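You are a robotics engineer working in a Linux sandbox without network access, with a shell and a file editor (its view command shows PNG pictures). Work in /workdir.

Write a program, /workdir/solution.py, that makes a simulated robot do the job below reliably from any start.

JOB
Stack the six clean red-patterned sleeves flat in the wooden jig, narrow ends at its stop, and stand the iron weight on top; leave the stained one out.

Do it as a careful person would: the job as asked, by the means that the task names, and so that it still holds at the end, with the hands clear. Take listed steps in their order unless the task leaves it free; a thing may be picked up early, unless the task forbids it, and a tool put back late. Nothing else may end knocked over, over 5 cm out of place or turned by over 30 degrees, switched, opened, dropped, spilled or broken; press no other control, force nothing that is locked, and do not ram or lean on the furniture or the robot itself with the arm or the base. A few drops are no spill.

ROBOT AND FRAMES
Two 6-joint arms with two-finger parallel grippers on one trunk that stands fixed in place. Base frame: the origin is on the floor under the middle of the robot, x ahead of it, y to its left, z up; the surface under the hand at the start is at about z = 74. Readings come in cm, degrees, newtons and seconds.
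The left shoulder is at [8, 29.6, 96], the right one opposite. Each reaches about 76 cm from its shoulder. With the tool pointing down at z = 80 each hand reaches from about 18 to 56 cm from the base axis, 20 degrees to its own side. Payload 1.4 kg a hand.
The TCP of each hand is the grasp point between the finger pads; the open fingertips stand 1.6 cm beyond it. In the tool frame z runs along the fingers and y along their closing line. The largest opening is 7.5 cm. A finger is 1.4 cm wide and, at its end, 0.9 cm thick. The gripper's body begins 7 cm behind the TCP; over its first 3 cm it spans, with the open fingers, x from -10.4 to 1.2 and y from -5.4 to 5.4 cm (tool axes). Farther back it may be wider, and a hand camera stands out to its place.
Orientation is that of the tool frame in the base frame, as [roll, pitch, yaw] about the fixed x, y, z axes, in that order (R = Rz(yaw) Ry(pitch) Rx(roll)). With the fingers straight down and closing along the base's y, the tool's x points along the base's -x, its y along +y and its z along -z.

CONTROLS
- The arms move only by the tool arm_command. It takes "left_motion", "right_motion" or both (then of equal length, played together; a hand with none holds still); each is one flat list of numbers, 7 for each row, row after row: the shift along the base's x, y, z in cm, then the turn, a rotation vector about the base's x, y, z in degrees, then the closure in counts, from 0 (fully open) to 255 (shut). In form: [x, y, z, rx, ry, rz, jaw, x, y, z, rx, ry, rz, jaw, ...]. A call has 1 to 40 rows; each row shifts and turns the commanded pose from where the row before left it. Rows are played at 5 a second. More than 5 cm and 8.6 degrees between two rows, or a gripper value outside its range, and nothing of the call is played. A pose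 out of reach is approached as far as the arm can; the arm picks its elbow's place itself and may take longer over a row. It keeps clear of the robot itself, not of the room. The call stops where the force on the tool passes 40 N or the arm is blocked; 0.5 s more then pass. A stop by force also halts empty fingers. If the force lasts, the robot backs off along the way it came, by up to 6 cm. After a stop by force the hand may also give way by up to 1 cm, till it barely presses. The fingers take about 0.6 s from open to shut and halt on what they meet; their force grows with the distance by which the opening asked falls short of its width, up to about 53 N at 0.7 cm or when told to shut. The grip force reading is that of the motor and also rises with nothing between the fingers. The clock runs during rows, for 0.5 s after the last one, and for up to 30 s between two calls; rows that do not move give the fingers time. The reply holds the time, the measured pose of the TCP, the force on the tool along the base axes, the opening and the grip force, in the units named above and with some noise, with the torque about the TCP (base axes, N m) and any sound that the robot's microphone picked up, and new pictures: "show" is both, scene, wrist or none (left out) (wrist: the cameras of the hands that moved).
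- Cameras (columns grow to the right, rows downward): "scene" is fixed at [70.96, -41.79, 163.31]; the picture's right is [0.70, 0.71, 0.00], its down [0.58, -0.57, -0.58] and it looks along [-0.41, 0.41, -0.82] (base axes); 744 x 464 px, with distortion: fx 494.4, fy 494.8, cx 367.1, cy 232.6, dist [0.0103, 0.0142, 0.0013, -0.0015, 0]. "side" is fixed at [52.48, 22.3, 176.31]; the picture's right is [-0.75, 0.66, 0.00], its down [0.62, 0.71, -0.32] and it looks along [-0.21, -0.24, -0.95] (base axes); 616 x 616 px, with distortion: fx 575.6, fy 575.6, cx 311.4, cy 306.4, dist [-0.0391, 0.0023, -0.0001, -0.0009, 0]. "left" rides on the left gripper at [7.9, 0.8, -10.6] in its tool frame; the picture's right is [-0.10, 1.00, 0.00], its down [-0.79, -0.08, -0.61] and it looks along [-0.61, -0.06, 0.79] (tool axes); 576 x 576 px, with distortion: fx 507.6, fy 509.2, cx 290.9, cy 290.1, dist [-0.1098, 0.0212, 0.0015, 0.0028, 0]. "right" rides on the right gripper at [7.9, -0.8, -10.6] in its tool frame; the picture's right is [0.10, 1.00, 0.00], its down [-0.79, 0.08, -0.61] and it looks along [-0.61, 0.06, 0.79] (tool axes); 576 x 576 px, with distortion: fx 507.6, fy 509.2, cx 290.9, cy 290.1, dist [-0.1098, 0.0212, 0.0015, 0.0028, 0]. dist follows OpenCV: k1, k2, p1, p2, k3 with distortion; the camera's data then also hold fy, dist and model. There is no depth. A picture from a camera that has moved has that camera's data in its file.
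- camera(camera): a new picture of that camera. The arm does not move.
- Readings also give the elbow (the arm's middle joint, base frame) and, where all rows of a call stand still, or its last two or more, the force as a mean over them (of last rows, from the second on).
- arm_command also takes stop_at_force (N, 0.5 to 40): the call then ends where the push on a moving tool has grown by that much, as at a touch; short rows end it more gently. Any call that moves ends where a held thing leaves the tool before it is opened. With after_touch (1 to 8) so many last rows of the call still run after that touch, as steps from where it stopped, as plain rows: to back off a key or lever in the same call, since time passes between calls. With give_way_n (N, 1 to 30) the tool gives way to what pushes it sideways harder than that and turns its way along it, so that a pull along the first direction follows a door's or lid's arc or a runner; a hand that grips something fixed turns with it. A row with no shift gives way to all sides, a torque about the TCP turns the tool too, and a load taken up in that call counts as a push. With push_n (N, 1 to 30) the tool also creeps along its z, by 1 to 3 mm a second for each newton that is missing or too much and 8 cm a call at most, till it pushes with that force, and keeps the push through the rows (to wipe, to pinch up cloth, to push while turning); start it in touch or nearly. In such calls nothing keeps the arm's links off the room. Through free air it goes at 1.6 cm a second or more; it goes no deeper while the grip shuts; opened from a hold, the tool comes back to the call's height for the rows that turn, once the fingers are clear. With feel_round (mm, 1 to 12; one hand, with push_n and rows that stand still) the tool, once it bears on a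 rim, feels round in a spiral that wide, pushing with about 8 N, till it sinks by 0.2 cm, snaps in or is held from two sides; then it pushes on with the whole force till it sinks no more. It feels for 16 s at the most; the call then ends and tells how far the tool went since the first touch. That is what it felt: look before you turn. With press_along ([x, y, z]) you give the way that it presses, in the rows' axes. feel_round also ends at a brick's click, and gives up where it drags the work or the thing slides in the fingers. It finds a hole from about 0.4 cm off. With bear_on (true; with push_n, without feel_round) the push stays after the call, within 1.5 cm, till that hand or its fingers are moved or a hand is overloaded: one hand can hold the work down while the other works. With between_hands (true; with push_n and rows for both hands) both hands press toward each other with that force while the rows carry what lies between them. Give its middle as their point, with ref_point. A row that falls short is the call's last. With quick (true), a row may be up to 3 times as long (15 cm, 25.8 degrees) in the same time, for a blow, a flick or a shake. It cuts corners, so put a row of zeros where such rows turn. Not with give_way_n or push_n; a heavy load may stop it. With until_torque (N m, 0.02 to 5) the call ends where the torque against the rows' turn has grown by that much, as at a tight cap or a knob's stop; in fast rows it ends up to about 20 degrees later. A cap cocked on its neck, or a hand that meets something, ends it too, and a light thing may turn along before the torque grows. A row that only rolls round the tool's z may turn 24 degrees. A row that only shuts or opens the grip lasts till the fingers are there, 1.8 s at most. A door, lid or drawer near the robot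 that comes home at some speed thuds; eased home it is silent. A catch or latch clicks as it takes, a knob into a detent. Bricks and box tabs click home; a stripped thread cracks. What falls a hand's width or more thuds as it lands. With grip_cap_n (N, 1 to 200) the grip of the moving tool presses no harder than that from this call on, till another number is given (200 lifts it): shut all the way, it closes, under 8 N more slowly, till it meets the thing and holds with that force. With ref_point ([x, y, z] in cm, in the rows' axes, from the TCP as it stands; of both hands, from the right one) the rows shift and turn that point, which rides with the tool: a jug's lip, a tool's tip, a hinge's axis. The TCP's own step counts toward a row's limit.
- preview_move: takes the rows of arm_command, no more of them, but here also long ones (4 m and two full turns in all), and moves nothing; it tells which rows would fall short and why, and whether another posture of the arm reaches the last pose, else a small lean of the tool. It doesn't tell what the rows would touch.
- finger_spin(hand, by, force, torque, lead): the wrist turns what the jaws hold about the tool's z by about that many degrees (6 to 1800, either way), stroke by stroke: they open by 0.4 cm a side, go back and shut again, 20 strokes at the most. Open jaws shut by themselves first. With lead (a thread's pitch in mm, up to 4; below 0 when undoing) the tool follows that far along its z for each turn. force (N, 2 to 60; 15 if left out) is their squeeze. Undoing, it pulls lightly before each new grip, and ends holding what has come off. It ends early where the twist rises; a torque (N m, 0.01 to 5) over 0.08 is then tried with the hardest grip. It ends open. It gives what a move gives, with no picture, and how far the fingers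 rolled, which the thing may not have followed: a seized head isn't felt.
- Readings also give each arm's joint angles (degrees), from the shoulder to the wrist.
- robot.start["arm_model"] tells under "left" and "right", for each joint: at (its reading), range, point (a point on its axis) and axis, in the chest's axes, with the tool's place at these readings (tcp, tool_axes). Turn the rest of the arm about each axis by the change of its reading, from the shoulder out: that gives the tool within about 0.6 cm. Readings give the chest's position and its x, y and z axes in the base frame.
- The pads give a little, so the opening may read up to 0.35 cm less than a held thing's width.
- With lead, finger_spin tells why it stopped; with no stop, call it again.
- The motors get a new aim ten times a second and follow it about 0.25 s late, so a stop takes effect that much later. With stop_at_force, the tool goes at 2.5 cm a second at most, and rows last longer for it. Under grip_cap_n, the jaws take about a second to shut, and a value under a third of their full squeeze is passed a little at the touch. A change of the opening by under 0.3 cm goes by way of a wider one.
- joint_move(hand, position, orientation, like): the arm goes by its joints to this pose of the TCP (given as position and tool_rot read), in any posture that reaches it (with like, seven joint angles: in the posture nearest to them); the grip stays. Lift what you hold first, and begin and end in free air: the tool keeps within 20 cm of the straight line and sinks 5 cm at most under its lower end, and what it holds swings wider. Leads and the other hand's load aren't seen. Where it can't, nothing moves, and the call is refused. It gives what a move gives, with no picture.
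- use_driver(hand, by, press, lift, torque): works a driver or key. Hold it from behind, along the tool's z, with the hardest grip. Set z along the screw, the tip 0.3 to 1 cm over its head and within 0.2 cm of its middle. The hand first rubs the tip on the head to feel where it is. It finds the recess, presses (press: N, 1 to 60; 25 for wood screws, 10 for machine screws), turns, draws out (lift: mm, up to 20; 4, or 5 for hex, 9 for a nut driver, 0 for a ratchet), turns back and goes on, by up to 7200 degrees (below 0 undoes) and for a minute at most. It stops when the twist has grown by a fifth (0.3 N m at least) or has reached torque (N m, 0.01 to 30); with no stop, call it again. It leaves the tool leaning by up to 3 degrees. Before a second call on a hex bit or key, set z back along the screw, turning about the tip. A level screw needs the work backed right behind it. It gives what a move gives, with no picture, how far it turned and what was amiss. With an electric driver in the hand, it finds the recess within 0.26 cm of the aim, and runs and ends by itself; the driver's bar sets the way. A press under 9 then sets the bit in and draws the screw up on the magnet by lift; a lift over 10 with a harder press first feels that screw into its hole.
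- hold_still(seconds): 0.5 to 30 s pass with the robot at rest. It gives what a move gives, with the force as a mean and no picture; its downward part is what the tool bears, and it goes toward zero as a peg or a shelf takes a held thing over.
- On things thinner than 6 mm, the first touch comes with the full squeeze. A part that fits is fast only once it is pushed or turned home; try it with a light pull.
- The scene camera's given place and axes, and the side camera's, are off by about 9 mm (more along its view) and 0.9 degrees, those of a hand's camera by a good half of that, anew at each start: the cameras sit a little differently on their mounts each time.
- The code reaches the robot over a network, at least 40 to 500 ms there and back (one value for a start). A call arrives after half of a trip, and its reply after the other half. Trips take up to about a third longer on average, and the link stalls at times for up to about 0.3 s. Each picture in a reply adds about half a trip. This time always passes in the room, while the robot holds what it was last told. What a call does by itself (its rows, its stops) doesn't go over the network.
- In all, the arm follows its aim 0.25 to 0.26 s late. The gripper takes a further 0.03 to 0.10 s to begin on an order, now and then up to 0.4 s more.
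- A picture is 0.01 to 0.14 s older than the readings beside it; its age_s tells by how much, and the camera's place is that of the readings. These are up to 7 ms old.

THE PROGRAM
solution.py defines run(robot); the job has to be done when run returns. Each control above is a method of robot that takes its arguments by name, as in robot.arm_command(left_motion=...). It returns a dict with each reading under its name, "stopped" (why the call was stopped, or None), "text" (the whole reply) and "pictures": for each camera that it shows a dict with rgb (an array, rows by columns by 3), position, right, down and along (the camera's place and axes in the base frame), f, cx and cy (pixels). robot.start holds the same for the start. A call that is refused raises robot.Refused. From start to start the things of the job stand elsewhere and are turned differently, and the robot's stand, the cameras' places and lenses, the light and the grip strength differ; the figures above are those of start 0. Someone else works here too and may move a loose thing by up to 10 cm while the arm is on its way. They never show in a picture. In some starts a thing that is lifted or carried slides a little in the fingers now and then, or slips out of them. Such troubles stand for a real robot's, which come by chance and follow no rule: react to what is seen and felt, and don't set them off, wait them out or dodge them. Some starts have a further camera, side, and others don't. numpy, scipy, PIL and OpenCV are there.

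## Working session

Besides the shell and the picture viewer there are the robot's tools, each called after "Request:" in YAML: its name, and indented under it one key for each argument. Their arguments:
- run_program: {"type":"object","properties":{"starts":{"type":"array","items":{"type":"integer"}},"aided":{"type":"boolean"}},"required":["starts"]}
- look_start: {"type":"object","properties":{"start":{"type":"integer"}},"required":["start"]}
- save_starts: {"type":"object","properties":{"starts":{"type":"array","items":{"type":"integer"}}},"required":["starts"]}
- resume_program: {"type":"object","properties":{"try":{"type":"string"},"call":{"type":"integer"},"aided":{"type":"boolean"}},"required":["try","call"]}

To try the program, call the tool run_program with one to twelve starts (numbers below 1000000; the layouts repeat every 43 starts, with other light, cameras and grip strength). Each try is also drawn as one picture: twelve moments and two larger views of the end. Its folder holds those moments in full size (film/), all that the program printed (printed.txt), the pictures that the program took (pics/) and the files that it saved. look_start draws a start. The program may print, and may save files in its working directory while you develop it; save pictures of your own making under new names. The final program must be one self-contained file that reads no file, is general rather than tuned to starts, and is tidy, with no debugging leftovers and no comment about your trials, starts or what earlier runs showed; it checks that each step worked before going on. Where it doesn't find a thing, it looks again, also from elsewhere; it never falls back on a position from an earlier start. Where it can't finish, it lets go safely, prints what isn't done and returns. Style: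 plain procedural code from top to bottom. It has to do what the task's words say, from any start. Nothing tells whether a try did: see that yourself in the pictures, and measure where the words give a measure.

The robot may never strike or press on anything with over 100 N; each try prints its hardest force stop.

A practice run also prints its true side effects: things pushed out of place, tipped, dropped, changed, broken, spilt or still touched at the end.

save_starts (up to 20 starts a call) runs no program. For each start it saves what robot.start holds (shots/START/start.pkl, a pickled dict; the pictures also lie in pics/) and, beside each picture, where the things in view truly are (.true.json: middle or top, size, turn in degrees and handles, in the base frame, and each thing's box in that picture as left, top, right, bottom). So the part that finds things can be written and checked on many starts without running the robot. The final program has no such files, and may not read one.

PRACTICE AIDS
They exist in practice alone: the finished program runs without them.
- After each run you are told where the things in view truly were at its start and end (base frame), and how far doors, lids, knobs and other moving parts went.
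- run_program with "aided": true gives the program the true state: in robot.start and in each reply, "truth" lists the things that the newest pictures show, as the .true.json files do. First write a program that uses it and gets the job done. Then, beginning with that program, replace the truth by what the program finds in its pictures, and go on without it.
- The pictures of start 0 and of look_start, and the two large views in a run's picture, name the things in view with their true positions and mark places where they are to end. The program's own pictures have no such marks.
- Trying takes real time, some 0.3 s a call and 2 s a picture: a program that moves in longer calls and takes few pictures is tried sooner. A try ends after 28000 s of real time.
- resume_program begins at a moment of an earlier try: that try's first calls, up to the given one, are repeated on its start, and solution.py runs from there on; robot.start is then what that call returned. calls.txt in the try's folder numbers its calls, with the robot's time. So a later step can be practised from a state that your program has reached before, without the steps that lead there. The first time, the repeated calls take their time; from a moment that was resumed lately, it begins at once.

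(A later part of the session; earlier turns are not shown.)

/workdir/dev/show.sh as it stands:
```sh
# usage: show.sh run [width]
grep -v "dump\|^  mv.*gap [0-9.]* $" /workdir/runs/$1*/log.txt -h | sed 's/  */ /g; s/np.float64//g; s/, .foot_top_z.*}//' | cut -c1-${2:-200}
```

Request:
run_program:
  starts: [2,4]
  aided: true

```text
start 2: the program ran to its end; ended at 502 s after 289 calls; force stops 0; side effects: none; picture: runs/053_start2/film.png
truly, at the start (base frame, cm): red-patterned sleeve middle [33.4, 34.2, 75.0]; red-patterned sleeve middle [33.7, 26.9, 75.0]; red-patterned sleeve middle [34.0, 20.1, 75.0]; red-patterned sleeve middle [33.4, 12.9, 75.0]; red-patterned sleeve middle [34.0, -1.1, 75.0]; red-patterned sleeve middle [33.4, -8.2, 75.0]; round iron weight middle [64.8, -29.9, 76.3], turned -159.0 degrees; stained red-patterned sleeve middle [33.7, 6.1, 75.0]; red locking key middle [23.5, -42.0, 75.0], turned -83.0 degrees; red locking key middle [31.5, -42.0, 75.0], turned -98.0 degrees; steel printing frame middle [26.0, -59.5, 74.9], turned -90.0 degrees; spit picture block middle [42.8, -46.5, 75.2], turned -2.0 degrees; letter r block middle [42.8, -53.0, 75.2], turned -96.0 degrees; letter a block middle [42.8, -40.0, 75.2], turned -87.0 degrees; letter o block middle [50.5, -45.6, 75.2], turned -85.0 degrees; letter a block middle [50.5, -51.1, 75.2], turned 88.0 degrees
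truly, at the end (base frame, cm): red-patterned sleeve middle [33.6, -24.5, 75.5]; red-patterned sleeve middle [33.6, -24.4, 75.5]; red-patterned sleeve middle [33.5, -24.5, 75.4]; red-patterned sleeve middle [33.7, -24.7, 75.3]; red-patterned sleeve middle [33.6, -24.9, 75.3]; round iron weight middle [32.0, -24.9, 77.8], turned -112.0 degrees; red locking key middle [23.5, -42.0, 75.0], turned -83.0 degrees; red locking key middle [31.5, -42.0, 75.0], turned -98.0 degrees; steel printing frame middle [26.0, -59.5, 74.9], turned -90.0 degrees; spit picture block middle [42.8, -46.5, 75.2], turned -2.0 degrees; letter a block middle [42.8, -40.0, 75.2], turned -87.0 degrees; letter r block middle [42.8, -53.0, 75.2], turned -96.0 degrees; stained red-patterned sleeve middle [34.2, 5.4, 75.0]; letter o block middle [50.5, -45.6, 75.2], turned -85.0 degrees; letter a block middle [50.5, -51.1, 75.2], turned 88.0 degrees; letter m block middle [50.5, -40.0, 75.2], turned -94.0 degrees

start 4: the program ran to its end; ended at 513 s after 318 calls; force stops 1, the hardest at 40 N; side effects: none; picture: runs/053_start4/film.png
truly, at the start (base frame, cm): red-patterned sleeve middle [38.4, 49.2, 75.0]; red-patterned sleeve middle [38.7, 41.9, 75.0]; red-patterned sleeve middle [39.0, 35.1, 75.0]; red-patterned sleeve middle [38.4, 27.9, 75.0]; red-patterned sleeve middle [39.0, 13.9, 75.0]; red-patterned sleeve middle [38.4, 6.8, 75.0]; round iron weight middle [58.3, 2.4, 76.3], turned 34.0 degrees; steel printing frame middle [31.0, -44.5, 74.9], turned -90.0 degrees; red locking key middle [28.5, -27.0, 75.0], turned -83.0 degrees; red locking key middle [36.5, -27.0, 75.0], turned -98.0 degrees; stained red-patterned sleeve middle [38.7, 21.1,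 75.0]; letter r block middle [47.8, -38.0, 75.2], turned -96.0 degrees; spit picture block middle [47.8, -31.5, 75.2], turned -2.0 degrees; letter a block middle [47.8, -25.0, 75.2], turned -87.0 degrees; letter a block middle [55.5, -36.1, 75.2], turned 88.0 degrees; letter s block middle [55.5, -41.7, 75.2], turned -93.0 degrees
truly, at the end (base frame, cm): red-patterned sleeve middle [38.5, -9.6, 75.5]; red-patterned sleeve middle [38.4, -10.0, 75.5]; red-patterned sleeve middle [38.4, -10.0, 75.4]; red-patterned sleeve middle [38.5, -9.7, 75.3]; red-patterned sleeve middle [38.4, -9.9, 75.3]; red-patterned sleeve middle [38.5, -9.6, 75.2]; round iron weight middle [38.7, -9.3, 77.8], turned 35.0 degrees; steel printing frame middle [31.0, -44.5, 74.9], turned -90.0 degrees; red locking key middle [28.5, -27.0, 75.0], turned -83.0 degrees; red locking key middle [36.5, -27.0, 75.0], turned -98.0 degrees; letter r block middle [47.8, -38.0, 75.2], turned -96.0 degrees; spit picture block middle [47.8, -31.5, 75.2], turned -2.0 degrees; letter a block middle [47.8, -25.0, 75.2], turned -87.0 degrees; letter a block middle [55.5, -36.1, 75.2], turned 88.0 degrees; letter s block middle [55.5, -41.7, 75.2], turned -93.0 degrees; letter o block middle [55.5, -30.6, 75.2], turned -85.0 degrees
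```

View /workdir/runs/053_start2/film.png

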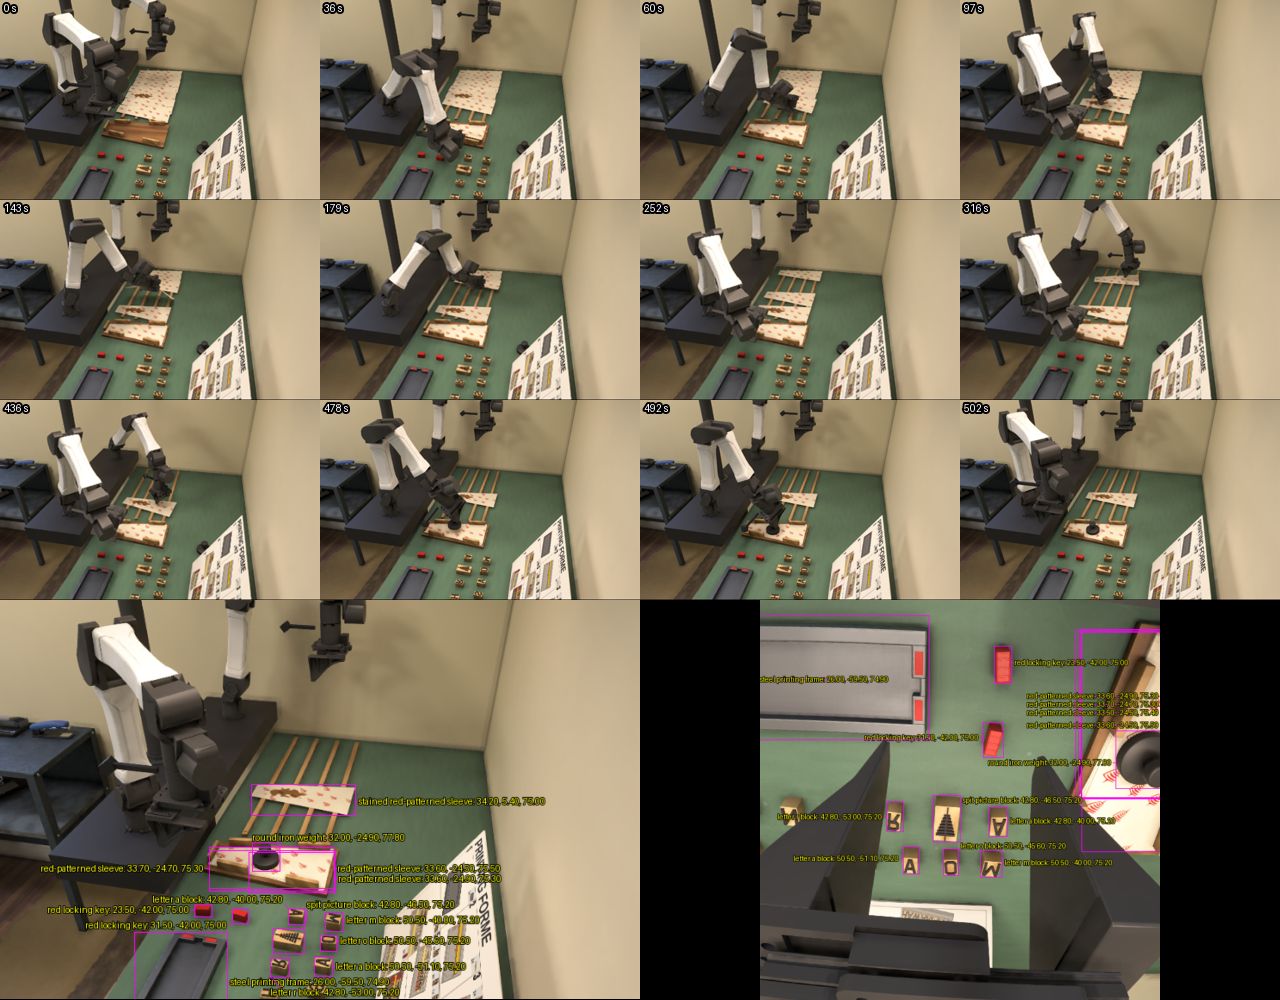

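```bash
cd /workdir; sh dev/show.sh 053_start2 190 | grep -v -E "slid|touch|short|HELD before| cam " | sed -n 1,200p
```

```text
SLEEVE 0
 sleeve 0 [-0.19 16.56 -1.04] [ 0. -0. 0.02 -0.03 0.05 0.02] 122 [0.98 0.99] blot 0.0
 TRUE [-0.1 16.5 -0.6] z0.1 [ 0.5 23.5 -0.2] z0.1 s[ 0.2 30.5 0.6] z0.1 [-0.1 37.5 -0.4] z0.1 [ 0.5 44.5 0.2] z0.1 [ 0.2 51.5 -0.6] z0.1 [-0.1 58.5 0.6] z0.1
 shut 15.26 [14.88 -2.41 1.18] 0.16
 HELD low 0.16 tip [15. -3.3 2.5] NF [-0.1 2.6 0.2] NN [ 0.1 -3. 0.9] WN [26.8 -5.5 2.3] WF [26.6 6.1 0.2] C [13.6 0.1 1. ]
 TRUE laid [-0.1 -0.4 1.3] z0.7
 faults [0.01 0.09 0.03 0.14] [11 11 14 16] [ 0. 0. -0.1 -0.2 -0.2 -0.2 -0.3 -0.2 -0.2]
SLEEVE 1
 sleeve 1 [ 0.46 24.11 -1.72] [ 0. 0.09 0. -0.36 0.01 -0.22] 148 [1.01 0.98] blot 0.0
 shut 14.93 [14.78 -2.2 1.48] 0.14
 HELD low 0.14 tip [14.8 -3.3 2.6] NF [0.4 2.5 0.2] NN [ 0.3 -2.8 1.9] WN [27. -6.2 2.7] WF [27.2 5.5 0.3] C [14. -0.2 1.3]
 TRUE laid [ 0.3 -0.3 -0.6] z0.8 [-0.1 -0.3 1.1] z0.7
 faults [0.04 0.09 0.17 0.15] [12 12 13 16] [0.2 0.2 0.1 0.1 0.1 0.1 0.1 0.2 0.2]
SLEEVE 2
 sleeve 2 [ 0.2 33.2 -3.2] [ 0.07 -0.09 -0.05 -0.51 0.5 0.06] 121 [1.03 1.04] blot 8.8125
 drag [-0.3 -9.02 3.2 ] [11.25 -1.49 0. ] (0, -8, (-46.39896962127057))
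 TRUE dragged s[-0.7 23.1 0.6] z0.1 [-0.1 37.5 -0.4] z0.1 [ 0.5 44.5 0.2] z0.1 [ 0.2 51.5 -0.6] z0.1 [-0.1 58.5 0.6] z0.1
 sleeve 2 [-0.79 23.09 0.76] [-0.03 -0.29 0.04 0.5 -0.09 0.2 ] 278 [1.01 1.01] blot 8.375
 drag [-0.09 -7.09 -0.76] [11.78 -1.5 0. ] (0, -8, (-57.87815533529623))
 TRUE dragged s[-0.6 16.2 -1.1] z0.1 [-0.1 37.5 -0.4] z0.1 [ 0.5 44.5 0.2] z0.1 [ 0.2 51.5 -0.6] z0.1 [-0.1 58.5 0.6] z0.1
 sleeve 2 [-0.75 16.32 -1.12] [ 0.03 -0.1 -0.03 0.12 0.09 -0.04] 331 [0.94 1.01] blot 9.625
SLEEVE 3
 sleeve 3 [-0.23 37.92 -1.04] [-0. 0.02 -0.01 -0. -0.05 0.02] 147 [1.02 0.99] blot 0.0
 shut 15.5 [15.07 -2.34 1.15] 0.12
 HELD low 0.12 tip [15.3 -3.3 2.5] NF [0.4 2.3 0.3] NN [ 0.5 -3.1 2. ] WN [27.3 -5.7 2.6] WF [27. 6. 0.2] C [14. -0.1 1.3]
 TRUE laid [ 0.4 -0.6 1.1] z0.7 [ 0.1 -0.4 -0.2] z0.7 [-0.1 -0.3 1.1] z0.6
 faults [0.04 0.08 0.21 0.11] [12 13 12 16] [0.1 0.1 0.1 0.1 0.1 0. 0. 0.1 0. ]
SLEEVE 4
 sleeve 4 [ 0.34 45.06 -0.92] [-0. -0.01 -0. 0. -0. 0.03] 159 [1.01 0.99] blot 0.0
 shut 15.05 [14.8 -2.47 1.11] 0.14
 HELD low 0.14 tip [14.7 -3.3 2.5] NF [0.3 2.6 0.2] NN [ 0.3 -2.7 1.9] WN [27. -5.6 2.6] WF [27. 6.1 0.3] C [14. 0.1 1.3]
 TRUE laid [ 0.1 -0.5 1.3] z0.7 [ 0.1 -0.3 -0.4] z0.7 [-0.1 -0.3 1.1] z0.6 [ 0.2 -0.2 0.6] z0.7
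 faults [0.13 0.08 0.19 0.13] [13 13 12 16] [-0.1 -0.1 -0.1 -0.2 -0.2 -0.2 -0.1 -0.2 -0.2]
SLEEVE 5
 sleeve 5 [-0.02 52.1 -1.28] [ 0.07 0.05 -0.12 -0.56 0.06 -0.22] 224 [1.01 1.01] blot 0.0
 drag [-0.57 -7.42 1.28] [11.4 -1.5 0. ] (0, -8, (-17.136006847111197))
 TRUE dragged s[-0.6 16.2 -1.1] z0.1 [ 0.2 44.7 -1.1] z0.1 [-0.1 58.5 0.2] z0.1
 sleeve 5 [-0.02 44.64 -1.29] [ 0.02 -0.08 -0.04 -0.18 0.02 -0.07] 274 [1. 1.01] blot 0.0
 drag [-0.57 -7.24 1.29] [11.41 -1.5 0. ] (0, -8, (-31.54475515578072))
 TRUE dragged s[-0.6 16.2 -1.1] z0.1 [-0.1 37.5 0.2] z0.1 [-0.1 58.5 0.2] z0.1
 sleeve 5 [-0.28 37.65 0.35] [ 0.04 0.24 0.04 -0.06 0.22 -0.02] 345 [0.99 0.99] blot 0.0
 drag [-0.56 -7.15 -0.35] [11.53 -1.5 0. ] (0, -8, (-43.36603811260856))
 TRUE dragged s[-0.6 16.2 -1.1] z0.1 [-0.5 30.4 -0.7] z0.1 [-0.1 58.5 0.2] z0.1
 sleeve 5 [-0.64 30.9 -0.49] [0.04 0.19 0.04 0.06 0.23 0.03] 228 [0.99 1.01] blot 0.0
 sleeve 5 [-0.58 31.18 -1.36] [-0.01 0.01 -0.03 -0.07 -0.13 -0.06] 331 [0.99 1. ] blot 0.0
 shut 15.56 [15.27 -2.31 1.37] 0.12
 HELD low 0.12 tip [15.5 -3.4 2.5] NF [0.7 2.8 0.3] NN [ 0.7 -2.7 1.6] WN [27.4 -5.9 1.9] WF [27.4 6. 0.4] C [14.3 0.1 1.1]
 TRUE laid [ 0.1 -0.5 1.3] z0.7 [-0.1 -0.3 1.5] z0.7 [ 0.1 -0.3 -0.4] z0.7 [-0.1 -0.3 1.1] z0.6 [ 0.6 -0.1 0. ] z0.8
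 faults [0.06 0.09 0.16 0.15] [13 13 12 16] [0. 0. 0. 0. 0. 0. 0.1 0.1 0. ]
SLEEVE 6
 sleeve 6 [-0.25 59.6 0.26] [ 0.04 0.13 -0.07 -0.4 0.05 -0.18] 260 [0.98 0.98] blot 0.0
 drag [-0.58 -9.65 -0.26] [11.52 -1.5 0. ] (0, -8, (-3.4801276043768152))
 TRUE dragged [-0.4 48.8 9.8] z0.1
 sleeve 6 [-0.61 48.76 10. ] [ 0.05 0.08 0.03 -0.18 0.22 -0.08] 340 [1.01 1. ] blot 0.0
 drag [ -0.99 -4.36 -10. ] [18.73 -1.5 0. ] (0, -8, (-24.58398168526194))
 TRUE dragged s[-0.6 16.2 -1.1] z0.1 [-0.3 45. -0.4] z0.1
 sleeve 6 [-0.5 44.8 -0.34] [ 0.07 0.2 0.05 -0.21 0.35 -0.08] 325 [1.01 1. ] blot 0.0
 drag [-0.27 -7.19 0.34] [11.66 -1.5 0. ] (0, -8, (-32.03008164074732))
 TRUE dragged s[-0.6 16.2 -1.1] z0.1 [-1.2 37.6 1.9] z0.1
 sleeve 6 [-1.36 37.76 1.99] [ 0.03 0.3 0. -0.06 0.12 -0.02] 353 [0.99 1. ] blot 0.0
 drag [ 0.29 -7.28 -1.99] [12.07 -1.5 0. ] (0, -8, (-44.698074956551636))
 TRUE dragged s[-0.6 16.2 -1.1] z0.1 [-1.2 31. -0.2] z0.1
 sleeve 6 [-1.41 31.72 0.28] [0.05 0.33 0.04 0.01 0.27 0.02] 239 [1.02 1.01] blot 0.0
 sleeve 6 [-1.36 31.39 -0.63] [-0.01 0.11 -0.08 -0.11 -0.22 -0.14] 503 [1.01 1. ] blot 0.0
 shut 15.45 [15.44 -2.17 1.77] 0.11
 HELD low 0.11 tip [15.4 -3.4 2.4] NF [0.1 2.3 0.4] NN [ 0.4 -3.2 1.4] WN [27. -5.4 0.9] WF [26.6 6.5 0.3] C [13.8 0.2 1.1]
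 TRUE laid [ 0.1 -0.5 2.2] z0.8 [ 0.1 -0.5 1.3] z0.7 [ 0.1 -0.4 1.9] z0.7 [-0.1 -0.3 1.5] z0.7 [ 0.1 -0.3 -0.4] z0.7 [-0.1 -0.3 1.1] z0.6
 faults [0.08 0.06 0.19 0.13] [12 12 12 16] [-0.3 -0.3 -0.3 -0.3 -0.4 -0.4 -0.5 -0.4 -0.5]
 sleeve 2 [-0.72 16.27 -1.02] [ 0.01 -0.08 -0. 0.16 0.04 -0.02] 272 [0.95 1.01] blot 11.25
 drag [-0.17 6.99 1.02] [11.74 1.5 0. ] (0, -8, (-53.79740770355643))
 TRUE dragged s[ 0.8 24.6 -8.5] z0.2
 sleeve 2 [ 0.73 24.52 -8.33] [ 0.04 0.08 0.01 -0.15 0.18 -0.05] 442 [0.99 1. ] blot 8.1875
 drag [-1.53 5.82 8.33] [17.59 1.5 0. ] (0, -8, (-32.992441698353765))
 TRUE dragged s[ 0.7 29.9 0. ] z0.2
 sleeve 2 [ 0.56 29.94 0.09] [ 0.05 0.22 0.05 -0.15 0.25 -0.04] 492 [1.01 1.01] blot 9.4375
 scene weight [ 65.34 -29.37 74. ] 0.58331121552248 False [45.71 -5.8 74. ]
 WEIGHT [ 64.8 -29.9 76.3] jig [44.95 -5.4 76.3 ] {'tilt': 0 
 plan right 33 3 [ 65.34 -29.37 74. ] [ 0.59 48.07]
 knob [-1.4 0.7 0. ] 0.76 [ 0.49 0.99 -1.5 ] 0.96
 plan right 40 3 [ 65.84 -28.38 74. ] [ 1.53 48.07]
 knob [0. 0.7 0. ] 0.75 [-0.28 0.16 0.26] 0.98
 WEIGHT [ 64.8 -29.8 76.3] jig [44.95 -5.3 76.3 ] {'tilt': 0 ('tcp-knob', array([ 0.72, 1.26, -0.92]))
 WEIGHT [ 62.5 -29.9 79.5] jig [42.65 -5.4 79.5 ] {'tilt': 5 ('tcp-knob', array([ 1.23, 1.46, -0.61]))
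 WEIGHT [ 33.5 -25. 83.2] jig [13.65 -0.5 83.2 ] {'tilt': 1 ('tcp-knob', array([ 0.73, 0.75, -0.2 ]))
 WEIGHT [ 32.9 -24.8 80.9] jig [13.05 -0.3 80.9 ] {'tilt': 1 ('tcp-knob', array([ 0.8 , 0.76, -0.23]))
 WEIGHT [ 33.4 -24.8 80. ] jig [13.55 -0.3 80. ] {'tilt': 1 ('tcp-knob', array([ 0.71, 0.79, -0.15]))
 WEIGHT [ 32.1 -24.8 77.8] jig [12.25 -0.3 77.8 ] {'tilt': 3 ('tcp-knob', array([ 0.73, 0.73, -0.33]))
 scene weight [ 31.94 -25.17 75.8 ] 0.867250244953061 True [12.38 -1.02 75.8 ]
 WEIGHT [ 32. -24.9 77.8] jig [12.15 -0.4 77.8 ] {'tilt': 0 
 TRUE end [ 0.2 -0.5 2.1] z0.6 [ 0.1 -0.5 1.1] z0.5 [ 0.1 -0.4 1.9] z0.6 [ 0.1 -0.3 -0.4] z0.4 s[ 0.7 29.9 0. ] z0.2
```

View /workdir/runs/053_start4/film.png

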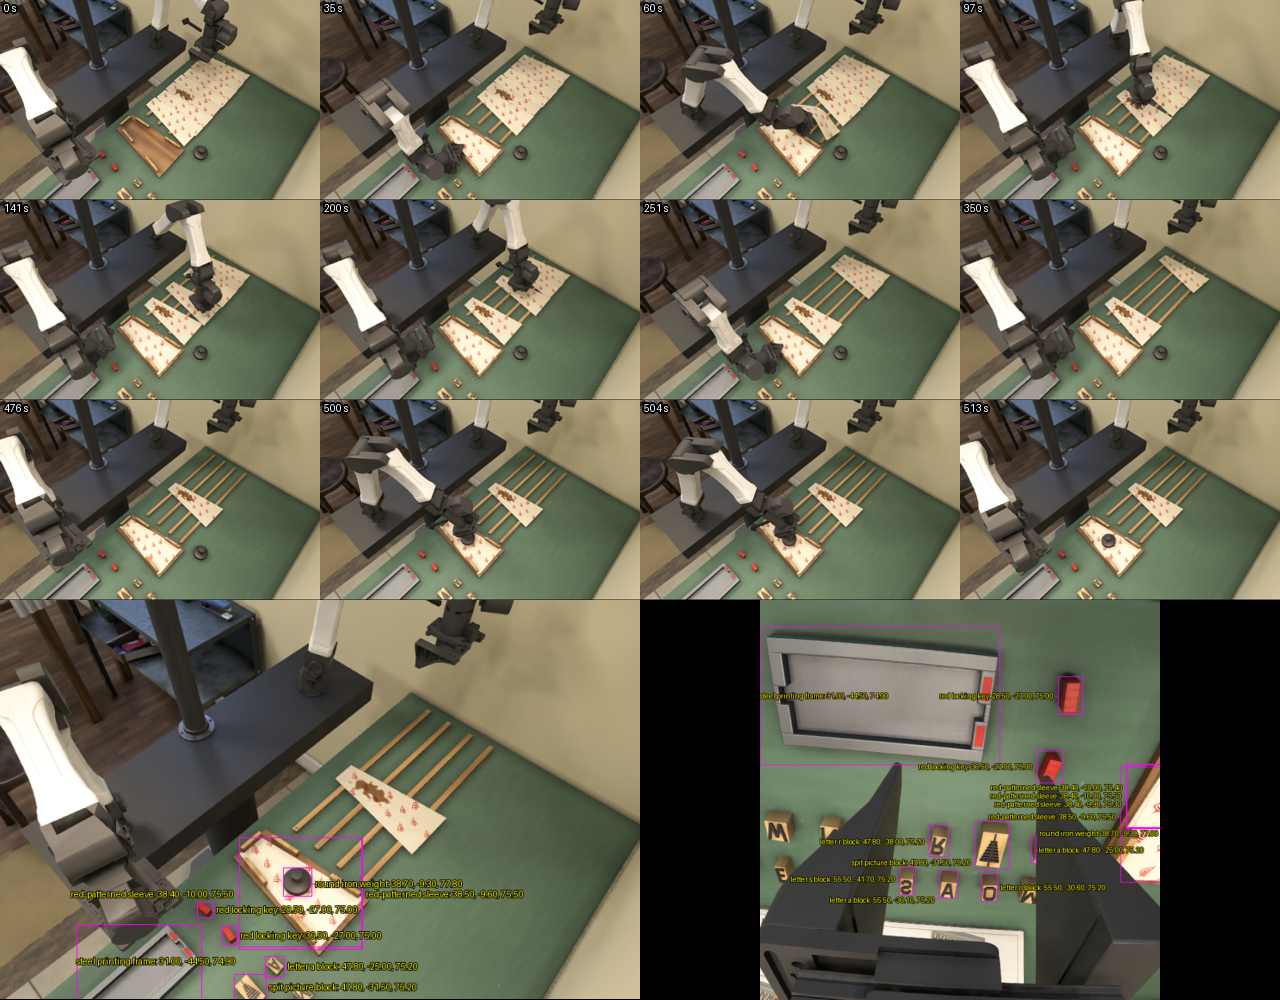

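```bash
cd /workdir; sh dev/show.sh 053_start4 190 | grep -v -E "slid|touch|short|HELD before| cam " | sed -n 1,200p
```

```text
SLEEVE 0
 sleeve 0 [-0.2 16.53 -1.03] [-0. -0.01 -0.03 0.09 -0.08 -0.02] 133 [0.99 0.99] blot 0.0
 TRUE [-0.1 16.5 -0.6] z0.1 [ 0.5 23.5 -0.2] z0.1 s[ 0.2 30.5 0.6] z0.1 [-0.1 37.5 -0.4] z0.1 [ 0.5 44.5 0.2] z0.1 [ 0.2 51.5 -0.6] z0.1 [-0.1 58.5 0.6] z0.1
 shut 15.6 [15.46 -2.36 1.3 ] 0.17
 HELD low 0.17 tip [15.6 -3.4 2.7] NF [-0.1 2.1 0.2] NN [-0. -3.1 2.3] WN [26.8 -5.5 2.2] WF [26.4 6.3 0.2] C [13.6 0. 1.3]
 TRUE laid [-0.1 -0.5 1.5] z0.3
 faults [0. 0.14 0. 0. ] [11 15 16 16] [-0.5 -0.4 -0.5 -0.4 -0.4 -0.4 -0.4 -0.4 -0.4]
SLEEVE 1
 sleeve 1 [ 0.41 23.85 0.14] [ 0. 0.06 -0. -0.24 0. -0.13] 126 [1.03 0.99] blot 0.0
 shut 14.85 [14.93 -2.04 1.43] 0.17
 HELD low 0.17 tip [14.5 -3.4 2.6] NF [-0.1 2.2 0.2] NN [-0.1 -2.8 2.6] WN [26.3 -6.5 2.7] WF [26.6 5.1 0.3] C [13.4 -0.3 1.6]
 TRUE laid [-0. -0.5 0. ] z0.3 [ 0. -0.4 1.1] z0.3
 faults [0. 0.02 0.11 0. ] [13 16 16 16] [-0.4 -0.4 -0.3 -0.4 -0.3 -0.3 -0.3 -0.2 -0.2]
SLEEVE 2
 sleeve 2 [ 0.11 31.46 -3.49] [ 0.06 0.15 -0.12 -0.43 0.03 -0.2 ] 195 [1.02 1. ] blot 7.9375
 drag [-0.31 -8.19 3.49] [11.35 -1.49 0. ] (0, -8, (-20.875084191868396))
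 TRUE dragged s[ 0.2 23.6 -2.1] z0.1 [-0.1 36.7 1.1] z0.1 [ 0.5 44.5 0.2] z0.1 [ 0.2 51.5 -0.6] z0.1 [-0.1 58.5 0.6] z0.1
 sleeve 2 [-0.01 23.83 -2.28] [ 0.09 0.31 0.03 -0.56 0.42 -0.23] 271 [0.92 1. ] blot 9.375
 drag [-0.46 -7.85 2.28] [11.42 -1.5 0. ] (0, -8, (-32.70299434932057))
 TRUE dragged s[-0.8 15.8 1.7] z0.1 [-0.1 36.7 1.1] z0.1 [ 0.5 44.5 0.2] z0.1 [ 0.2 51.5 -0.6] z0.1 [-0.1 58.5 0.6] z0.1
 sleeve 2 [-0.95 15.88 1.68] [ 0.05 0.11 0.05 -0.2 0.25 -0.09] 303 [0.95 1. ] blot 10.125
SLEEVE 3
 sleeve 3 [-0.2 36.83 0.79] [ 0.08 -0.12 -0.15 -0.83 0.09 -0.35] 168 [1.01 1.01] blot 0.0
 drag [-0.66 -6.32 -0.79] [11.48 -1.5 0. ] (0, -8, (-13.637067038406368))
 TRUE dragged s[-0.8 15.8 1.7] z0.1 [-0.5 29.2 9. ] z0.1 [ 0.5 44.5 0.2] z0.1 [ 0.2 51.5 -0.6] z0.1 [-0.1 58.5 0.6] z0.1
 sleeve 3 [-0.62 29.47 8.97] [ 0.17 0.41 0.19 -0.49 1.07 -0.19] 151 [1.01 1.01] blot 0.0
 drag [-0.01 1.04 -8.97] [18.71 -1.5 0. ] (0, -8, (-22.837321839765153))
 TRUE dragged s[-0.8 15.8 1.7] z0.1 [-0.1 30.7 -0.6] z0.1 [ 0.5 44.5 0.2] z0.1 [ 0.2 51.5 -0.6] z0.1 [-0.1 58.5 0.6] z0.1
 sleeve 3 [-0.31 30.88 -0.57] [ 0.2 0.21 0.28 -0.15 1.3 -0.07] 130 [0.96 0.99] blot 0.0
 sleeve 3 [-0.16 30.69 -0.91] [ 0. -0.03 0. -0.21 0.03 -0.16] 94 [0.98 1. ] blot 0.0
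 shut 15.43 [15.5 -2.06 1.56] 0.15
 HELD low 0.13 tip [15.7 -3.4 2.9] NF [0.1 1.7 0.3] NN [ 0.3 -3.6 2.3] WN [27.2 -5.5 3. ] WF [26.6 6.1 0.2] C [13.9 -0.3 1.5]
 TRUE laid [ 0.1 -0.6 1.1] z0.4 [-0.1 -0.5 0.2] z0.3 [-0.1 -0.4 1.1] z0.3
 faults [0. 0.05 0.14 0. ] [12 16 16 16] [-0.6 -0.6 -0.6 -0.6 -0.6 -0.6 -0.6 -0.5 -0.6]
SLEEVE 4
 sleeve 4 [ 0.29 45.12 0.17] [ 0.06 -0.08 -0.09 -0.48 0.06 -0.24] 225 [1.01 1.01] blot 0.0
 drag [-0.72 -7.29 -0.17] [11.05 -1.5 0. ] (0, -8, (0.8334820992123662))
 TRUE dragged s[-0.8 15.8 1.7] z0.1 [ 0.5 37. 3.1] z0.1 [ 0.2 51.5 -0.6] z0.1 [-0.1 58.5 0.6] z0.1
 sleeve 4 [ 0.31 37.43 3.06] [ 0.04 0.11 0. -0.34 0.19 -0.13] 239 [0.98 1.01] blot 0.0
 drag [-1. -6.88 -3.06] [10.98 -1.5 0. ] (0, -8, (-14.95596358292903))
 TRUE dragged s[-0.8 15.8 1.7] z0.1 [ 0. 30.3 0.9] z0.1 [ 0.2 51.5 -0.6] z0.1 [-0.1 58.5 0.6] z0.1
 sleeve 4 [-0.14 30.47 0.9 ] [0.16 0.06 0.25 0.09 1.08 0.02] 210 [0.99 1.01] blot 0.0
 sleeve 4 [-0.07 30.35 0.33] [ 0. -0.01 -0.03 0.03 -0.07 0. ] 216 [0.98 1.01] blot 0.0
 shut 15.37 [15.43 -2.36 1.25] 0.17
 HELD low 0.17 tip [15.2 -3.3 2.6] NF [-0.1 2. 0.3] NN [-0.1 -2.7 3.2] WN [26.4 -6.3 2.3] WF [26.6 5.4 0.3] C [13.4 -0.2 1.6]
 TRUE laid [-0.1 -0.5 0. ] z0.5 [-0.1 -0.5 1.5] z0.4 [-0.1 -0.5 0.2] z0.3 [-0.1 -0.4 1.1] z0.3
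 faults [0. 0.11 0.12 0. ] [12 16 16 16] [-0.9 -0.8 -0.8 -0.9 -0.8 -0.8 -0.8 -0.8 -0.8]
SLEEVE 5
 sleeve 5 [-0.02 52.42 -0.52] [ 0.06 -0. -0.08 -0.42 0.08 -0.22] 249 [1. 1.01] blot 0.0
 drag [-0.65 -7.4 0.52] [11.38 -1.5 0. ] (0, -8, (1.521074063728581))
 TRUE dragged s[-0.8 15.8 1.7] z0.1 [ 0.2 44.9 -2.6] z0.1 [ 0.4 58.6 -5.1] z0.1
 sleeve 5 [ 0.03 45.42 -2.52] [ 0.04 -0.02 0.02 -0.3 0.23 -0.15] 251 [0.99 1.01] blot 0.0
 drag [-0.43 -7.79 2.52] [11.4 -1.5 0. ] (0, -8, (3.5221402489492517))
 TRUE dragged s[-0.8 15.8 1.7] z0.1 [-0.2 36.2 8.9] z0.1 [ 0.4 58.6 -5.1] z0.1
 sleeve 5 [-0.34 36.52 9.06] [ 0.05 0.36 0.08 -0.26 0.33 -0.12] 325 [1. 1.] blot 0.0
 drag [-1.4 -5.88 -9.06] [18.57 -1.5 0. ] (0, -8, (-17.645751792517057))
 TRUE dragged s[-0.8 15.8 1.7] z0.1 [ 0.2 31. -2.1] z0.1 [ 0.4 58.6 -5.1] z0.1
 sleeve 5 [-0.03 31.15 -2.15] [0.14 0.09 0.3 0.1 1.18 0.03] 193 [0.99 1. ] blot 0.0
 sleeve 5 [-0.01 31.03 -2.75] [-0. -0.08 -0.03 -0.04 -0.09 -0.03] 316 [0.95 1. ] blot 0.0
 shut 15.49 [15.34 -2.23 1.16] 0.16
 mv r t 327.9 err [-0.27 2.53 -6.62] [-0.23 0.12 0.43] F [-3.5 -3.1 3.9] gap 0.15 stopped in row 4 (right hand): the force on the tool passed its limit at 40 N (the readings are from after t
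 HELD low 0.16 tip [15.2 -3.4 2.2] NF [-0.1 2. 1.4] NN [-0. -3.3 2.9] WN [26.8 -6.1 2.7] WF [26.4 5.6 0.4] C [13.6 -0.5 1.4]
 TRUE laid [-0. -0.5 0. ] z0.6 [-0.1 -0.5 0. ] z0.4 [-0.1 -0.5 1.5] z0.4 [-0.1 -0.5 0.2] z0.3 [-0.1 -0.4 1.1] z0.3
 faults [0. 0. 0.17 0. ] [11 13 16 16] [-0.9 -0.9 -0.9 -0.9 -0.9 -0.9 -0.9 -0.8 -0.8]
SLEEVE 6
 sleeve 6 [ 0.35 59.72 -5.18] [ 0.02 -0.02 0.05 0.01 0.14 -0.02] 253 [0.98 0.99] blot 0.0
 drag [ 0.08 -10.62 5.18] [11.18 -1.48 0. ] (0, -8, (6.177217378867735))
 TRUE dragged [ 0.4 50.2 -11. ] z0.1
 sleeve 6 [ 0.27 50.71 -10.94] [ 0.06 -0.13 0.09 -0.04 0.4 -0.03] 320 [1. 1.] blot 0.0
 drag [ 1.02 -11.45 10.94] [11.56 -1.41 0. ] (0, -8, (11.944653783346455))
 TRUE dragged s[-0.8 16.3 -1.4] z0.1 [ 1.6 42.5 -16.1] z0.1
 sleeve 6 [ 1.46 42.03 -16.03] [ 0.03 -0.44 0.11 0.03 0.37 0.03] 304 [1. 1.] blot 0.0
 drag [ 1.77 -11.49 16.03] [10.65 -1.28 0. ] (0, -8, (5.567935294563204))
 TRUE dragged s[-0.8 16.3 -1.4] z0.1 [ 1.3 31.7 -4.5] z0.1
 sleeve 6 [ 1.07 31.62 -4.34] [ 0.11 0.24 0.26 -0.12 0.94 -0.02] 195 [0.98 1.02] blot 0.0
 sleeve 6 [ 1.1 31.85 -5.16] [-0. -0.18 0. 0.06 0. 0.06] 454 [1. 1.01] blot 0.0
 shut 14.66 [14.27 -2.32 1.18] 0.17
 HELD low 0.12 tip [14.5 -3.3 2.6] NF [-0.1 1.8 0.4] NN [ 0.2 -3.5 2.1] WN [27. -5.4 1.2] WF [26.4 6.5 0.4] C [13.7 0. 1.3]
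 TRUE laid [-0.1 -0.6 2.1] z0.6 [-0.1 -0.5 0. ] z0.6 [-0.1 -0.5 0. ] z0.4 [-0.1 -0.5 1.5] z0.4 [-0.1 -0.5 0.2] z0.3 [-0.1 -0.4 1.1] z0.3
 faults [0. 0.17 0.18 0. ] [11 15 16 16] [-0.7 -0.7 -0.7 -0.8 -0.8 -0.8 -0.9 -0.9 -0.9]
 sleeve 2 [-1. 16.36 -1.52] [ 0.06 0.11 0.06 -0.17 0.31 -0.11] 288 [0.92 1.02] blot 11.0625
 drag [0.06 6.89 1.52] [11.87 1.5 0. ] (0, -8, (-29.469543343506995))
 TRUE dragged s[ 0.2 23. 0. ] z0.1
 sleeve 2 [ 0.04 23.09 -0.04] [ 0.06 0.17 0.06 -0.23 0.33 -0.11] 350 [0.97 1. ] blot 8.3125
 drag [-0.7 7.41 0.04] [11.3 1.5 0. ] (0, -8, (-19.797277492253958))
 TRUE dragged s[ 1.2 30.9 -1.1] z0.2
 sleeve 2 [ 1.07 31.01 -0.92] [ 0.03 0.09 0.07 -0.05 0.23 -0.02] 368 [1.02 1.01] blot 8.75
 scene weight [58.17 0.94 74. ] 0.787350157195287 False [33.87 10.89 74. ]
 WEIGHT [58.3 2.4 76.3] jig [33.45 11.9 76.3 ] {'tilt': 0 
 plan right 40 3 [58.17 0.94 74. ] [30.68 32.59]
 knob [-1.4 1.4 0. ] 0.78 [ 0.54 2.65 -1.56] 0.98
 plan right 40 3 [58.71 3.59 74. ] [32.52 32.59]
 knob [ 0. -0.7 0. ] 0.71 [-0.61 -0.5 0.33] 0.97
 WEIGHT [58.1 2.6 76.3] jig [33.25 12.1 76.3 ] {'tilt': 0 ('tcp-knob', array([-0.1 , 0.35, -0.74]))
 WEIGHT [56. 1.2 79.7] jig [31.15 10.7 79.7 ] {'tilt': 6 ('tcp-knob', array([ 0.28, 0.67, -0.35]))
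 WEIGHT [38.6 -9.5 82.7] jig [13.75 0. 82.7 ] {'tilt': 0 ('tcp-knob', array([ 0.02, 0.42, -0.16]))
 WEIGHT [38.5 -9.5 80.4] jig [13.65 0. 80.4 ] {'tilt': 1 ('tcp-knob', array([-0.09, 0.18, -0.32]))
 WEIGHT [38.8 -9.3 80. ] jig [13.95 0.2 80. ] {'tilt': 1 ('tcp-knob', array([-0.1 , 0.17, -0.24]))
 WEIGHT [38.9 -9.2 79.6] jig [14.05 0.3 79.6 ] {'tilt': 0 ('tcp-knob', array([ 0.01, 0.18, -0.19]))
 scene weight [39.17 -9.86 75.8 ] 0.9196216993045288 True [15.06 -0.24 75.8 ]
 WEIGHT [38.7 -9.3 77.8] jig [13.85 0.2 77.8 ] {'tilt': 0 
 TRUE end [-0.1 -0.6 2.1] z0.6 [-0.1 -0.5 0. ] z0.5 [-0.1 -0.5 1.5] z0.4 [-0.1 -0.4 1.1] z0.2 s[ 1.2 30.9 -1.1] z0.2
```

Request:
run_program:
  starts: [15,28,5,11,9,8]

```text
start 15: the program ran to its end; ended at 511 s after 289 calls; force stops 0; side effects: none; picture: runs/054_start15/film.png
truly, at the start (base frame, cm): red-patterned sleeve middle [33.4, 49.2, 75.0]; red-patterned sleeve middle [33.7, 41.9, 75.0]; red-patterned sleeve middle [34.0, 35.1, 75.0]; red-patterned sleeve middle [33.4, 27.9, 75.0]; red-patterned sleeve middle [34.0, 13.9, 75.0]; red-patterned sleeve middle [33.4, 6.8, 75.0]; round iron weight middle [55.2, -6.8, 76.3], turned -95.0 degrees; steel printing frame middle [26.0, -44.5, 74.9], turned -90.0 degrees; red locking key middle [31.5, -27.0, 75.0], turned -98.0 degrees; letter r block middle [42.8, -38.0, 75.2], turned -96.0 degrees; red locking key middle [23.5, -27.0, 75.0], turned -83.0 degrees; spit picture block middle [42.8, -31.5, 75.2], turned -2.0 degrees; letter a block middle [42.8, -25.0, 75.2], turned -87.0 degrees; letter a block middle [50.5, -36.1, 75.2], turned 88.0 degrees; stained red-patterned sleeve middle [33.7, 21.1, 75.0]; letter s block middle [50.5, -41.7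, 75.2], turned -93.0 degrees
truly, at the end (base frame, cm): red-patterned sleeve middle [27.5, 37.5, 75.0]; red-patterned sleeve middle [33.5, -9.7, 75.5]; red-patterned sleeve middle [33.6, -9.5, 75.4]; red-patterned sleeve middle [33.5, -9.6, 75.4]; red-patterned sleeve middle [33.6, -9.7, 75.3]; red-patterned sleeve middle [33.5, -9.7, 75.2]; round iron weight middle [55.2, -6.8, 76.3], turned -95.0 degrees; steel printing frame middle [26.0, -44.5, 74.9], turned -90.0 degrees; red locking key middle [23.5, -27.0, 75.0], turned -83.0 degrees; red locking key middle [31.5, -27.0, 75.0], turned -98.0 degrees; letter r block middle [42.8, -38.0, 75.2], turned -96.0 degrees; spit picture block middle [42.8, -31.5, 75.2], turned -2.0 degrees; letter a block middle [42.8, -25.0, 75.2], turned -87.0 degrees; letter a block middle [50.5, -36.1, 75.2], turned 88.0 degrees; letter s block middle [50.5, -41.7, 75.2], turned -93.0 degrees; letter o block middle [50.5, -30.6, 75.2], turned -85.0 degrees
Not done: stacking the clean sleeves and standing the weight on them, because sleeve 7 of the row is not found.

start 28: the program ran to its end; ended at 402 s after 240 calls; force stops 0; side effects: none; picture: runs/054_start28/film.png
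truly, at the start (base frame, cm): red-patterned sleeve middle [38.4, 34.2, 75.0]; red-patterned sleeve middle [38.7, 26.9, 75.0]; red-patterned sleeve middle [39.0, 20.1, 75.0]; red-patterned sleeve middle [38.4, 12.9, 75.0]; red-patterned sleeve middle [39.0, -1.1, 75.0]; red-patterned sleeve middle [38.4, -8.2, 75.0]; round iron weight middle [59.7, -32.3, 76.3], turned 60.0 degrees; red locking key middle [28.5, -42.0, 75.0], turned -83.0 degrees; red locking key middle [36.5, -42.0, 75.0], turned -98.0 degrees; steel printing frame middle [31.0, -59.5, 74.9], turned -90.0 degrees; stained red-patterned sleeve middle [38.7, 6.1, 75.0]; spit picture block middle [47.8, -46.5, 75.2], turned -2.0 degrees; letter r block middle [47.8, -53.0, 75.2], turned -96.0 degrees; letter a block middle [47.8, -40.0, 75.2], turned -87.0 degrees; letter o block middle [55.5, -45.6, 75.2], turned -85.0 degrees; letter a block middle [55.5, -51.1, 75.2], turned 88.0 degrees
truly, at the end (base frame, cm): red-patterned sleeve middle [38.8, -24.5, 75.5]; red-patterned sleeve middle [38.8, -24.5, 75.5]; red-patterned sleeve middle [38.8, -24.6, 75.4]; red-patterned sleeve middle [38.5, -24.5, 75.3]; red-patterned sleeve middle [38.5, -24.8, 75.3]; red-patterned sleeve middle [38.5, -24.3, 75.2]; round iron weight middle [37.6, -23.7, 77.8], turned 73.0 degrees; red locking key middle [28.5, -42.0, 75.0], turned -83.0 degrees; red locking key middle [36.5, -42.0, 75.0], turned -98.0 degrees; steel printing frame middle [31.0, -59.5, 74.9], turned -90.0 degrees; spit picture block middle [47.8, -46.5, 75.2], turned -2.0 degrees; letter r block middle [47.8, -53.0, 75.2], turned -96.0 degrees; letter a block middle [47.8, -40.0, 75.2], turned -87.0 degrees; stained red-patterned sleeve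 middle [38.6, 5.5, 75.0]; letter o block middle [55.5, -45.6, 75.2], turned -85.0 degrees; letter a block middle [55.5, -51.1, 75.2], turned 88.0 degrees

start 5: the program ran to its end; ended at 457 s after 264 calls; force stops 0; side effects: none; picture: runs/054_start5/film.png
truly, at the start (base frame, cm): red-patterned sleeve middle [43.4, 34.2, 75.0]; red-patterned sleeve middle [43.7, 26.9, 75.0]; red-patterned sleeve middle [44.0, 20.1, 75.0]; red-patterned sleeve middle [43.4, 12.9, 75.0]; red-patterned sleeve middle [44.0, -1.1, 75.0]; red-patterned sleeve middle [43.4, -8.2, 75.0]; round iron weight middle [73.0, -17.4, 76.3], turned -16.0 degrees; red locking key middle [33.5, -42.0, 75.0], turned -83.0 degrees; red locking key middle [41.5, -42.0, 75.0], turned -98.0 degrees; stained red-patterned sleeve middle [43.7, 6.1, 75.0]; steel printing frame middle [36.0, -59.5, 74.9], turned -90.0 degrees; spit picture block middle [52.8, -46.5, 75.2], turned -2.0 degrees; letter a block middle [52.8, -40.0, 75.2], turned -87.0 degrees; letter r block middle [52.8, -53.0, 75.2], turned -96.0 degrees; letter o block middle [60.5, -45.6, 75.2], turned -85.0 degrees; letter m block middle [60.5, -40.0, 75.2], turned -94.0 degrees
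truly, at the end (base frame, cm): red-patterned sleeve middle [43.5, -24.9, 75.5]; red-patterned sleeve middle [43.6, -24.6, 75.5]; red-patterned sleeve middle [43.5, -24.8, 75.4]; red-patterned sleeve middle [43.5, -24.6, 75.3]; red-patterned sleeve middle [43.5, -24.8, 75.3]; red-patterned sleeve middle [43.5, -24.3, 75.2]; round iron weight middle [43.2, -24.7, 77.8], turned -7.0 degrees; red locking key middle [33.5, -42.0, 75.0], turned -83.0 degrees; red locking key middle [41.5, -42.0, 75.0], turned -98.0 degrees; steel printing frame middle [36.0, -59.5, 74.9], turned -90.0 degrees; spit picture block middle [52.8, -46.5, 75.2], turned -2.0 degrees; letter a block middle [52.8, -40.0, 75.2], turned -87.0 degrees; letter r block middle [52.8, -53.0, 75.2], turned -96.0 degrees; stained red-patterned sleeve middle [43.5, 5.7, 75.0]; letter o block middle [60.5, -45.6, 75.2], turned -85.0 degrees; letter a block middle [60.5, -51.1, 75.2], turned 88.0 degrees

start 11: the program ran to its end; ended at 443 s after 255 calls; force stops 0; side effects: none; picture: runs/054_start11/film.png
truly, at the start (base frame, cm): red-patterned sleeve middle [43.4, 39.2, 75.0]; red-patterned sleeve middle [43.7, 31.9, 75.0]; red-patterned sleeve middle [44.0, 25.1, 75.0]; red-patterned sleeve middle [43.4, 17.9, 75.0]; red-patterned sleeve middle [44.0, 4.0, 75.0]; red-patterned sleeve middle [43.4, -3.1, 75.0]; round iron weight middle [70.1, -8.1, 76.3], turned -48.0 degrees; red locking key middle [33.5, -37.0, 75.0], turned -83.0 degrees; red locking key middle [41.5, -37.0, 75.0], turned -98.0 degrees; steel printing frame middle [36.0, -54.5, 74.9], turned -90.0 degrees; stained red-patterned sleeve middle [43.7, 11.2, 75.0]; spit picture block middle [52.8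, -41.5, 75.2], turned -2.0 degrees; letter r block middle [52.8, -48.0, 75.2], turned -96.0 degrees; letter a block middle [52.8, -35.0, 75.2], turned -87.0 degrees; letter o block middle [60.5, -40.5, 75.2], turned -85.0 degrees; letter a block middle [60.5, -46.1, 75.2], turned 88.0 degrees
truly, at the end (base frame, cm): red-patterned sleeve middle [43.6, -19.9, 75.5]; red-patterned sleeve middle [43.5, -19.5, 75.5]; red-patterned sleeve middle [43.5, -19.4, 75.4]; red-patterned sleeve middle [43.5, -19.5, 75.3]; red-patterned sleeve middle [43.5, -19.7, 75.3]; red-patterned sleeve middle [43.6, -19.5, 75.2]; round iron weight middle [42.8, -19.3, 77.8], turned -4.0 degrees; red locking key middle [33.5, -37.0, 75.0], turned -83.0 degrees; steel printing frame middle [36.0, -54.5, 74.9], turned -90.0 degrees; red locking key middle [41.5, -37.0, 75.0], turned -98.0 degrees; spit picture block middle [52.8, -41.5, 75.2], turned -2.0 degrees; letter r block middle [52.8, -48.0, 75.2], turned -96.0 degrees; letter a block middle [52.8, -35.0, 75.2], turned -87.0 degrees; stained red-patterned sleeve middle [43.8, 10.6, 75.0]; letter o block middle [60.5, -40.5, 75.2], turned -85.0 degrees; letter a block middle [60.5, -46.1, 75.2], turned 88.0 degrees

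start 9: the program ran to its end; ended at 462 s after 264 calls; force stops 0; side effects: none; picture: runs/054_start9/film.png
truly, at the start (base frame, cm): red-patterned sleeve middle [43.4, 44.2, 75.0]; red-patterned sleeve middle [43.7, 36.9, 75.0]; red-patterned sleeve middle [44.0, 30.1, 75.0]; red-patterned sleeve middle [43.4, 22.9, 75.0]; red-patterned sleeve middle [44.0, 8.9, 75.0]; red-patterned sleeve middle [43.4, 1.8, 75.0]; round iron weight middle [70.0, -17.4, 76.3], turned 96.0 degrees; stained red-patterned sleeve middle [43.7, 16.1, 75.0]; red locking key middle [33.5, -32.0, 75.0], turned -83.0 degrees; steel printing frame middle [36.0, -49.5, 74.9], turned -90.0 degrees; red locking key middle [41.5, -32.0, 75.0], turned -98.0 degrees; letter r block middle [52.8, -43.0, 75.2], turned -96.0 degrees; spit picture block middle [52.8, -36.5, 75.2], turned -2.0 degrees; letter a block middle [52.8, -30.0, 75.2], turned -87.0 degrees; yellow spacing bar middle [38.5, -67.0, 74.6], turned 2.0 degrees; letter a block middle [60.5, -41.1, 75.2], turned 88.0 degrees
truly, at the end (base frame, cm): red-patterned sleeve middle [44.3, -15.0, 75.5]; red-patterned sleeve middle [43.5, -14.6, 75.5]; red-patterned sleeve middle [43.7, -14.7, 75.4]; red-patterned sleeve middle [43.5, -14.8, 75.3]; red-patterned sleeve middle [43.5, -14.8, 75.3]; red-patterned sleeve middle [44.0, -14.9, 75.2]; round iron weight middle [42.9, -14.5, 77.8], turned 100.0 degrees; red locking key middle [33.5, -32.0, 75.0], turned -83.0 degrees; steel printing frame middle [36.0, -49.5, 74.9], turned -90.0 degrees; red locking key middle [41.5, -32.0, 75.0], turned -98.0 degrees; letter r block middle [52.8, -43.0, 75.2], turned -96.0 degrees; spit picture block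 middle [52.8, -36.5, 75.2], turned -2.0 degrees; yellow spacing bar middle [38.5, -67.0, 74.6], turned 2.0 degrees; stained red-patterned sleeve middle [43.4, 16.0, 75.0]; letter a block middle [52.8, -30.0, 75.2], turned -87.0 degrees; letter a block middle [60.5, -41.1, 75.2], turned 88.0 degrees

start 8: the program ran to its end; ended at 435 s after 251 calls; force stops 2, the hardest at 40 N; side effects: none; picture: runs/054_start8/film.png
truly, at the start (base frame, cm): red-patterned sleeve middle [33.4, 39.2, 75.0]; red-patterned sleeve middle [33.7, 31.9, 75.0]; red-patterned sleeve middle [34.0, 25.1, 75.0]; red-patterned sleeve middle [33.4, 17.9, 75.0]; red-patterned sleeve middle [34.0, 4.0, 75.0]; red-patterned sleeve middle [33.4, -3.2, 75.0]; round iron weight middle [63.4, -16.2, 76.3], turned 140.0 degrees; red locking key middle [31.5, -37.0, 75.0], turned -98.0 degrees; red locking key middle [23.5, -37.0, 75.0], turned -83.0 degrees; steel printing frame middle [26.0, -54.5, 74.9], turned -90.0 degrees; spit picture block middle [42.8, -41.5, 75.2], turned -2.0 degrees; letter r block middle [42.8, -48.0, 75.2], turned -96.0 degrees; stained red-patterned sleeve middle [33.7, 11.1, 75.0]; letter a block middle [42.8, -35.0, 75.2], turned -87.0 degrees; letter o block middle [50.5, -40.6, 75.2], turned -85.0 degrees; letter a block middle [50.5, -46.1, 75.2], turned 88.0 degrees
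truly, at the end (base frame, cm): red-patterned sleeve middle [34.0, -19.0, 75.5]; red-patterned sleeve middle [33.6, -19.2, 75.5]; red-patterned sleeve middle [33.5, -19.2, 75.4]; red-patterned sleeve middle [33.5, -19.4, 75.3]; red-patterned sleeve middle [33.5, -19.7, 75.3]; red-patterned sleeve middle [33.5, -19.5, 75.2]; round iron weight middle [33.2, -20.1, 77.8], turned 169.0 degrees; red locking key middle [23.5, -37.0, 75.0], turned -83.0 degrees; red locking key middle [31.5, -37.0, 75.0], turned -98.0 degrees; steel printing frame middle [26.0, -54.5, 74.9], turned -90.0 degrees; spit picture block middle [42.8, -41.5, 75.2], turned -2.0 degrees; letter r block middle [42.8, -48.0, 75.2], turned -96.0 degrees; letter a block middle [42.8, -35.0, 75.2], turned -87.0 degrees; letter a block middle [50.5, -46.1, 75.2], turned 88.0 degrees; letter o block middle [50.5, -40.6, 75.2], turned -85.0 degrees; letter s block middle [50.5, -51.7, 75.2], turned -93.0 degrees
```

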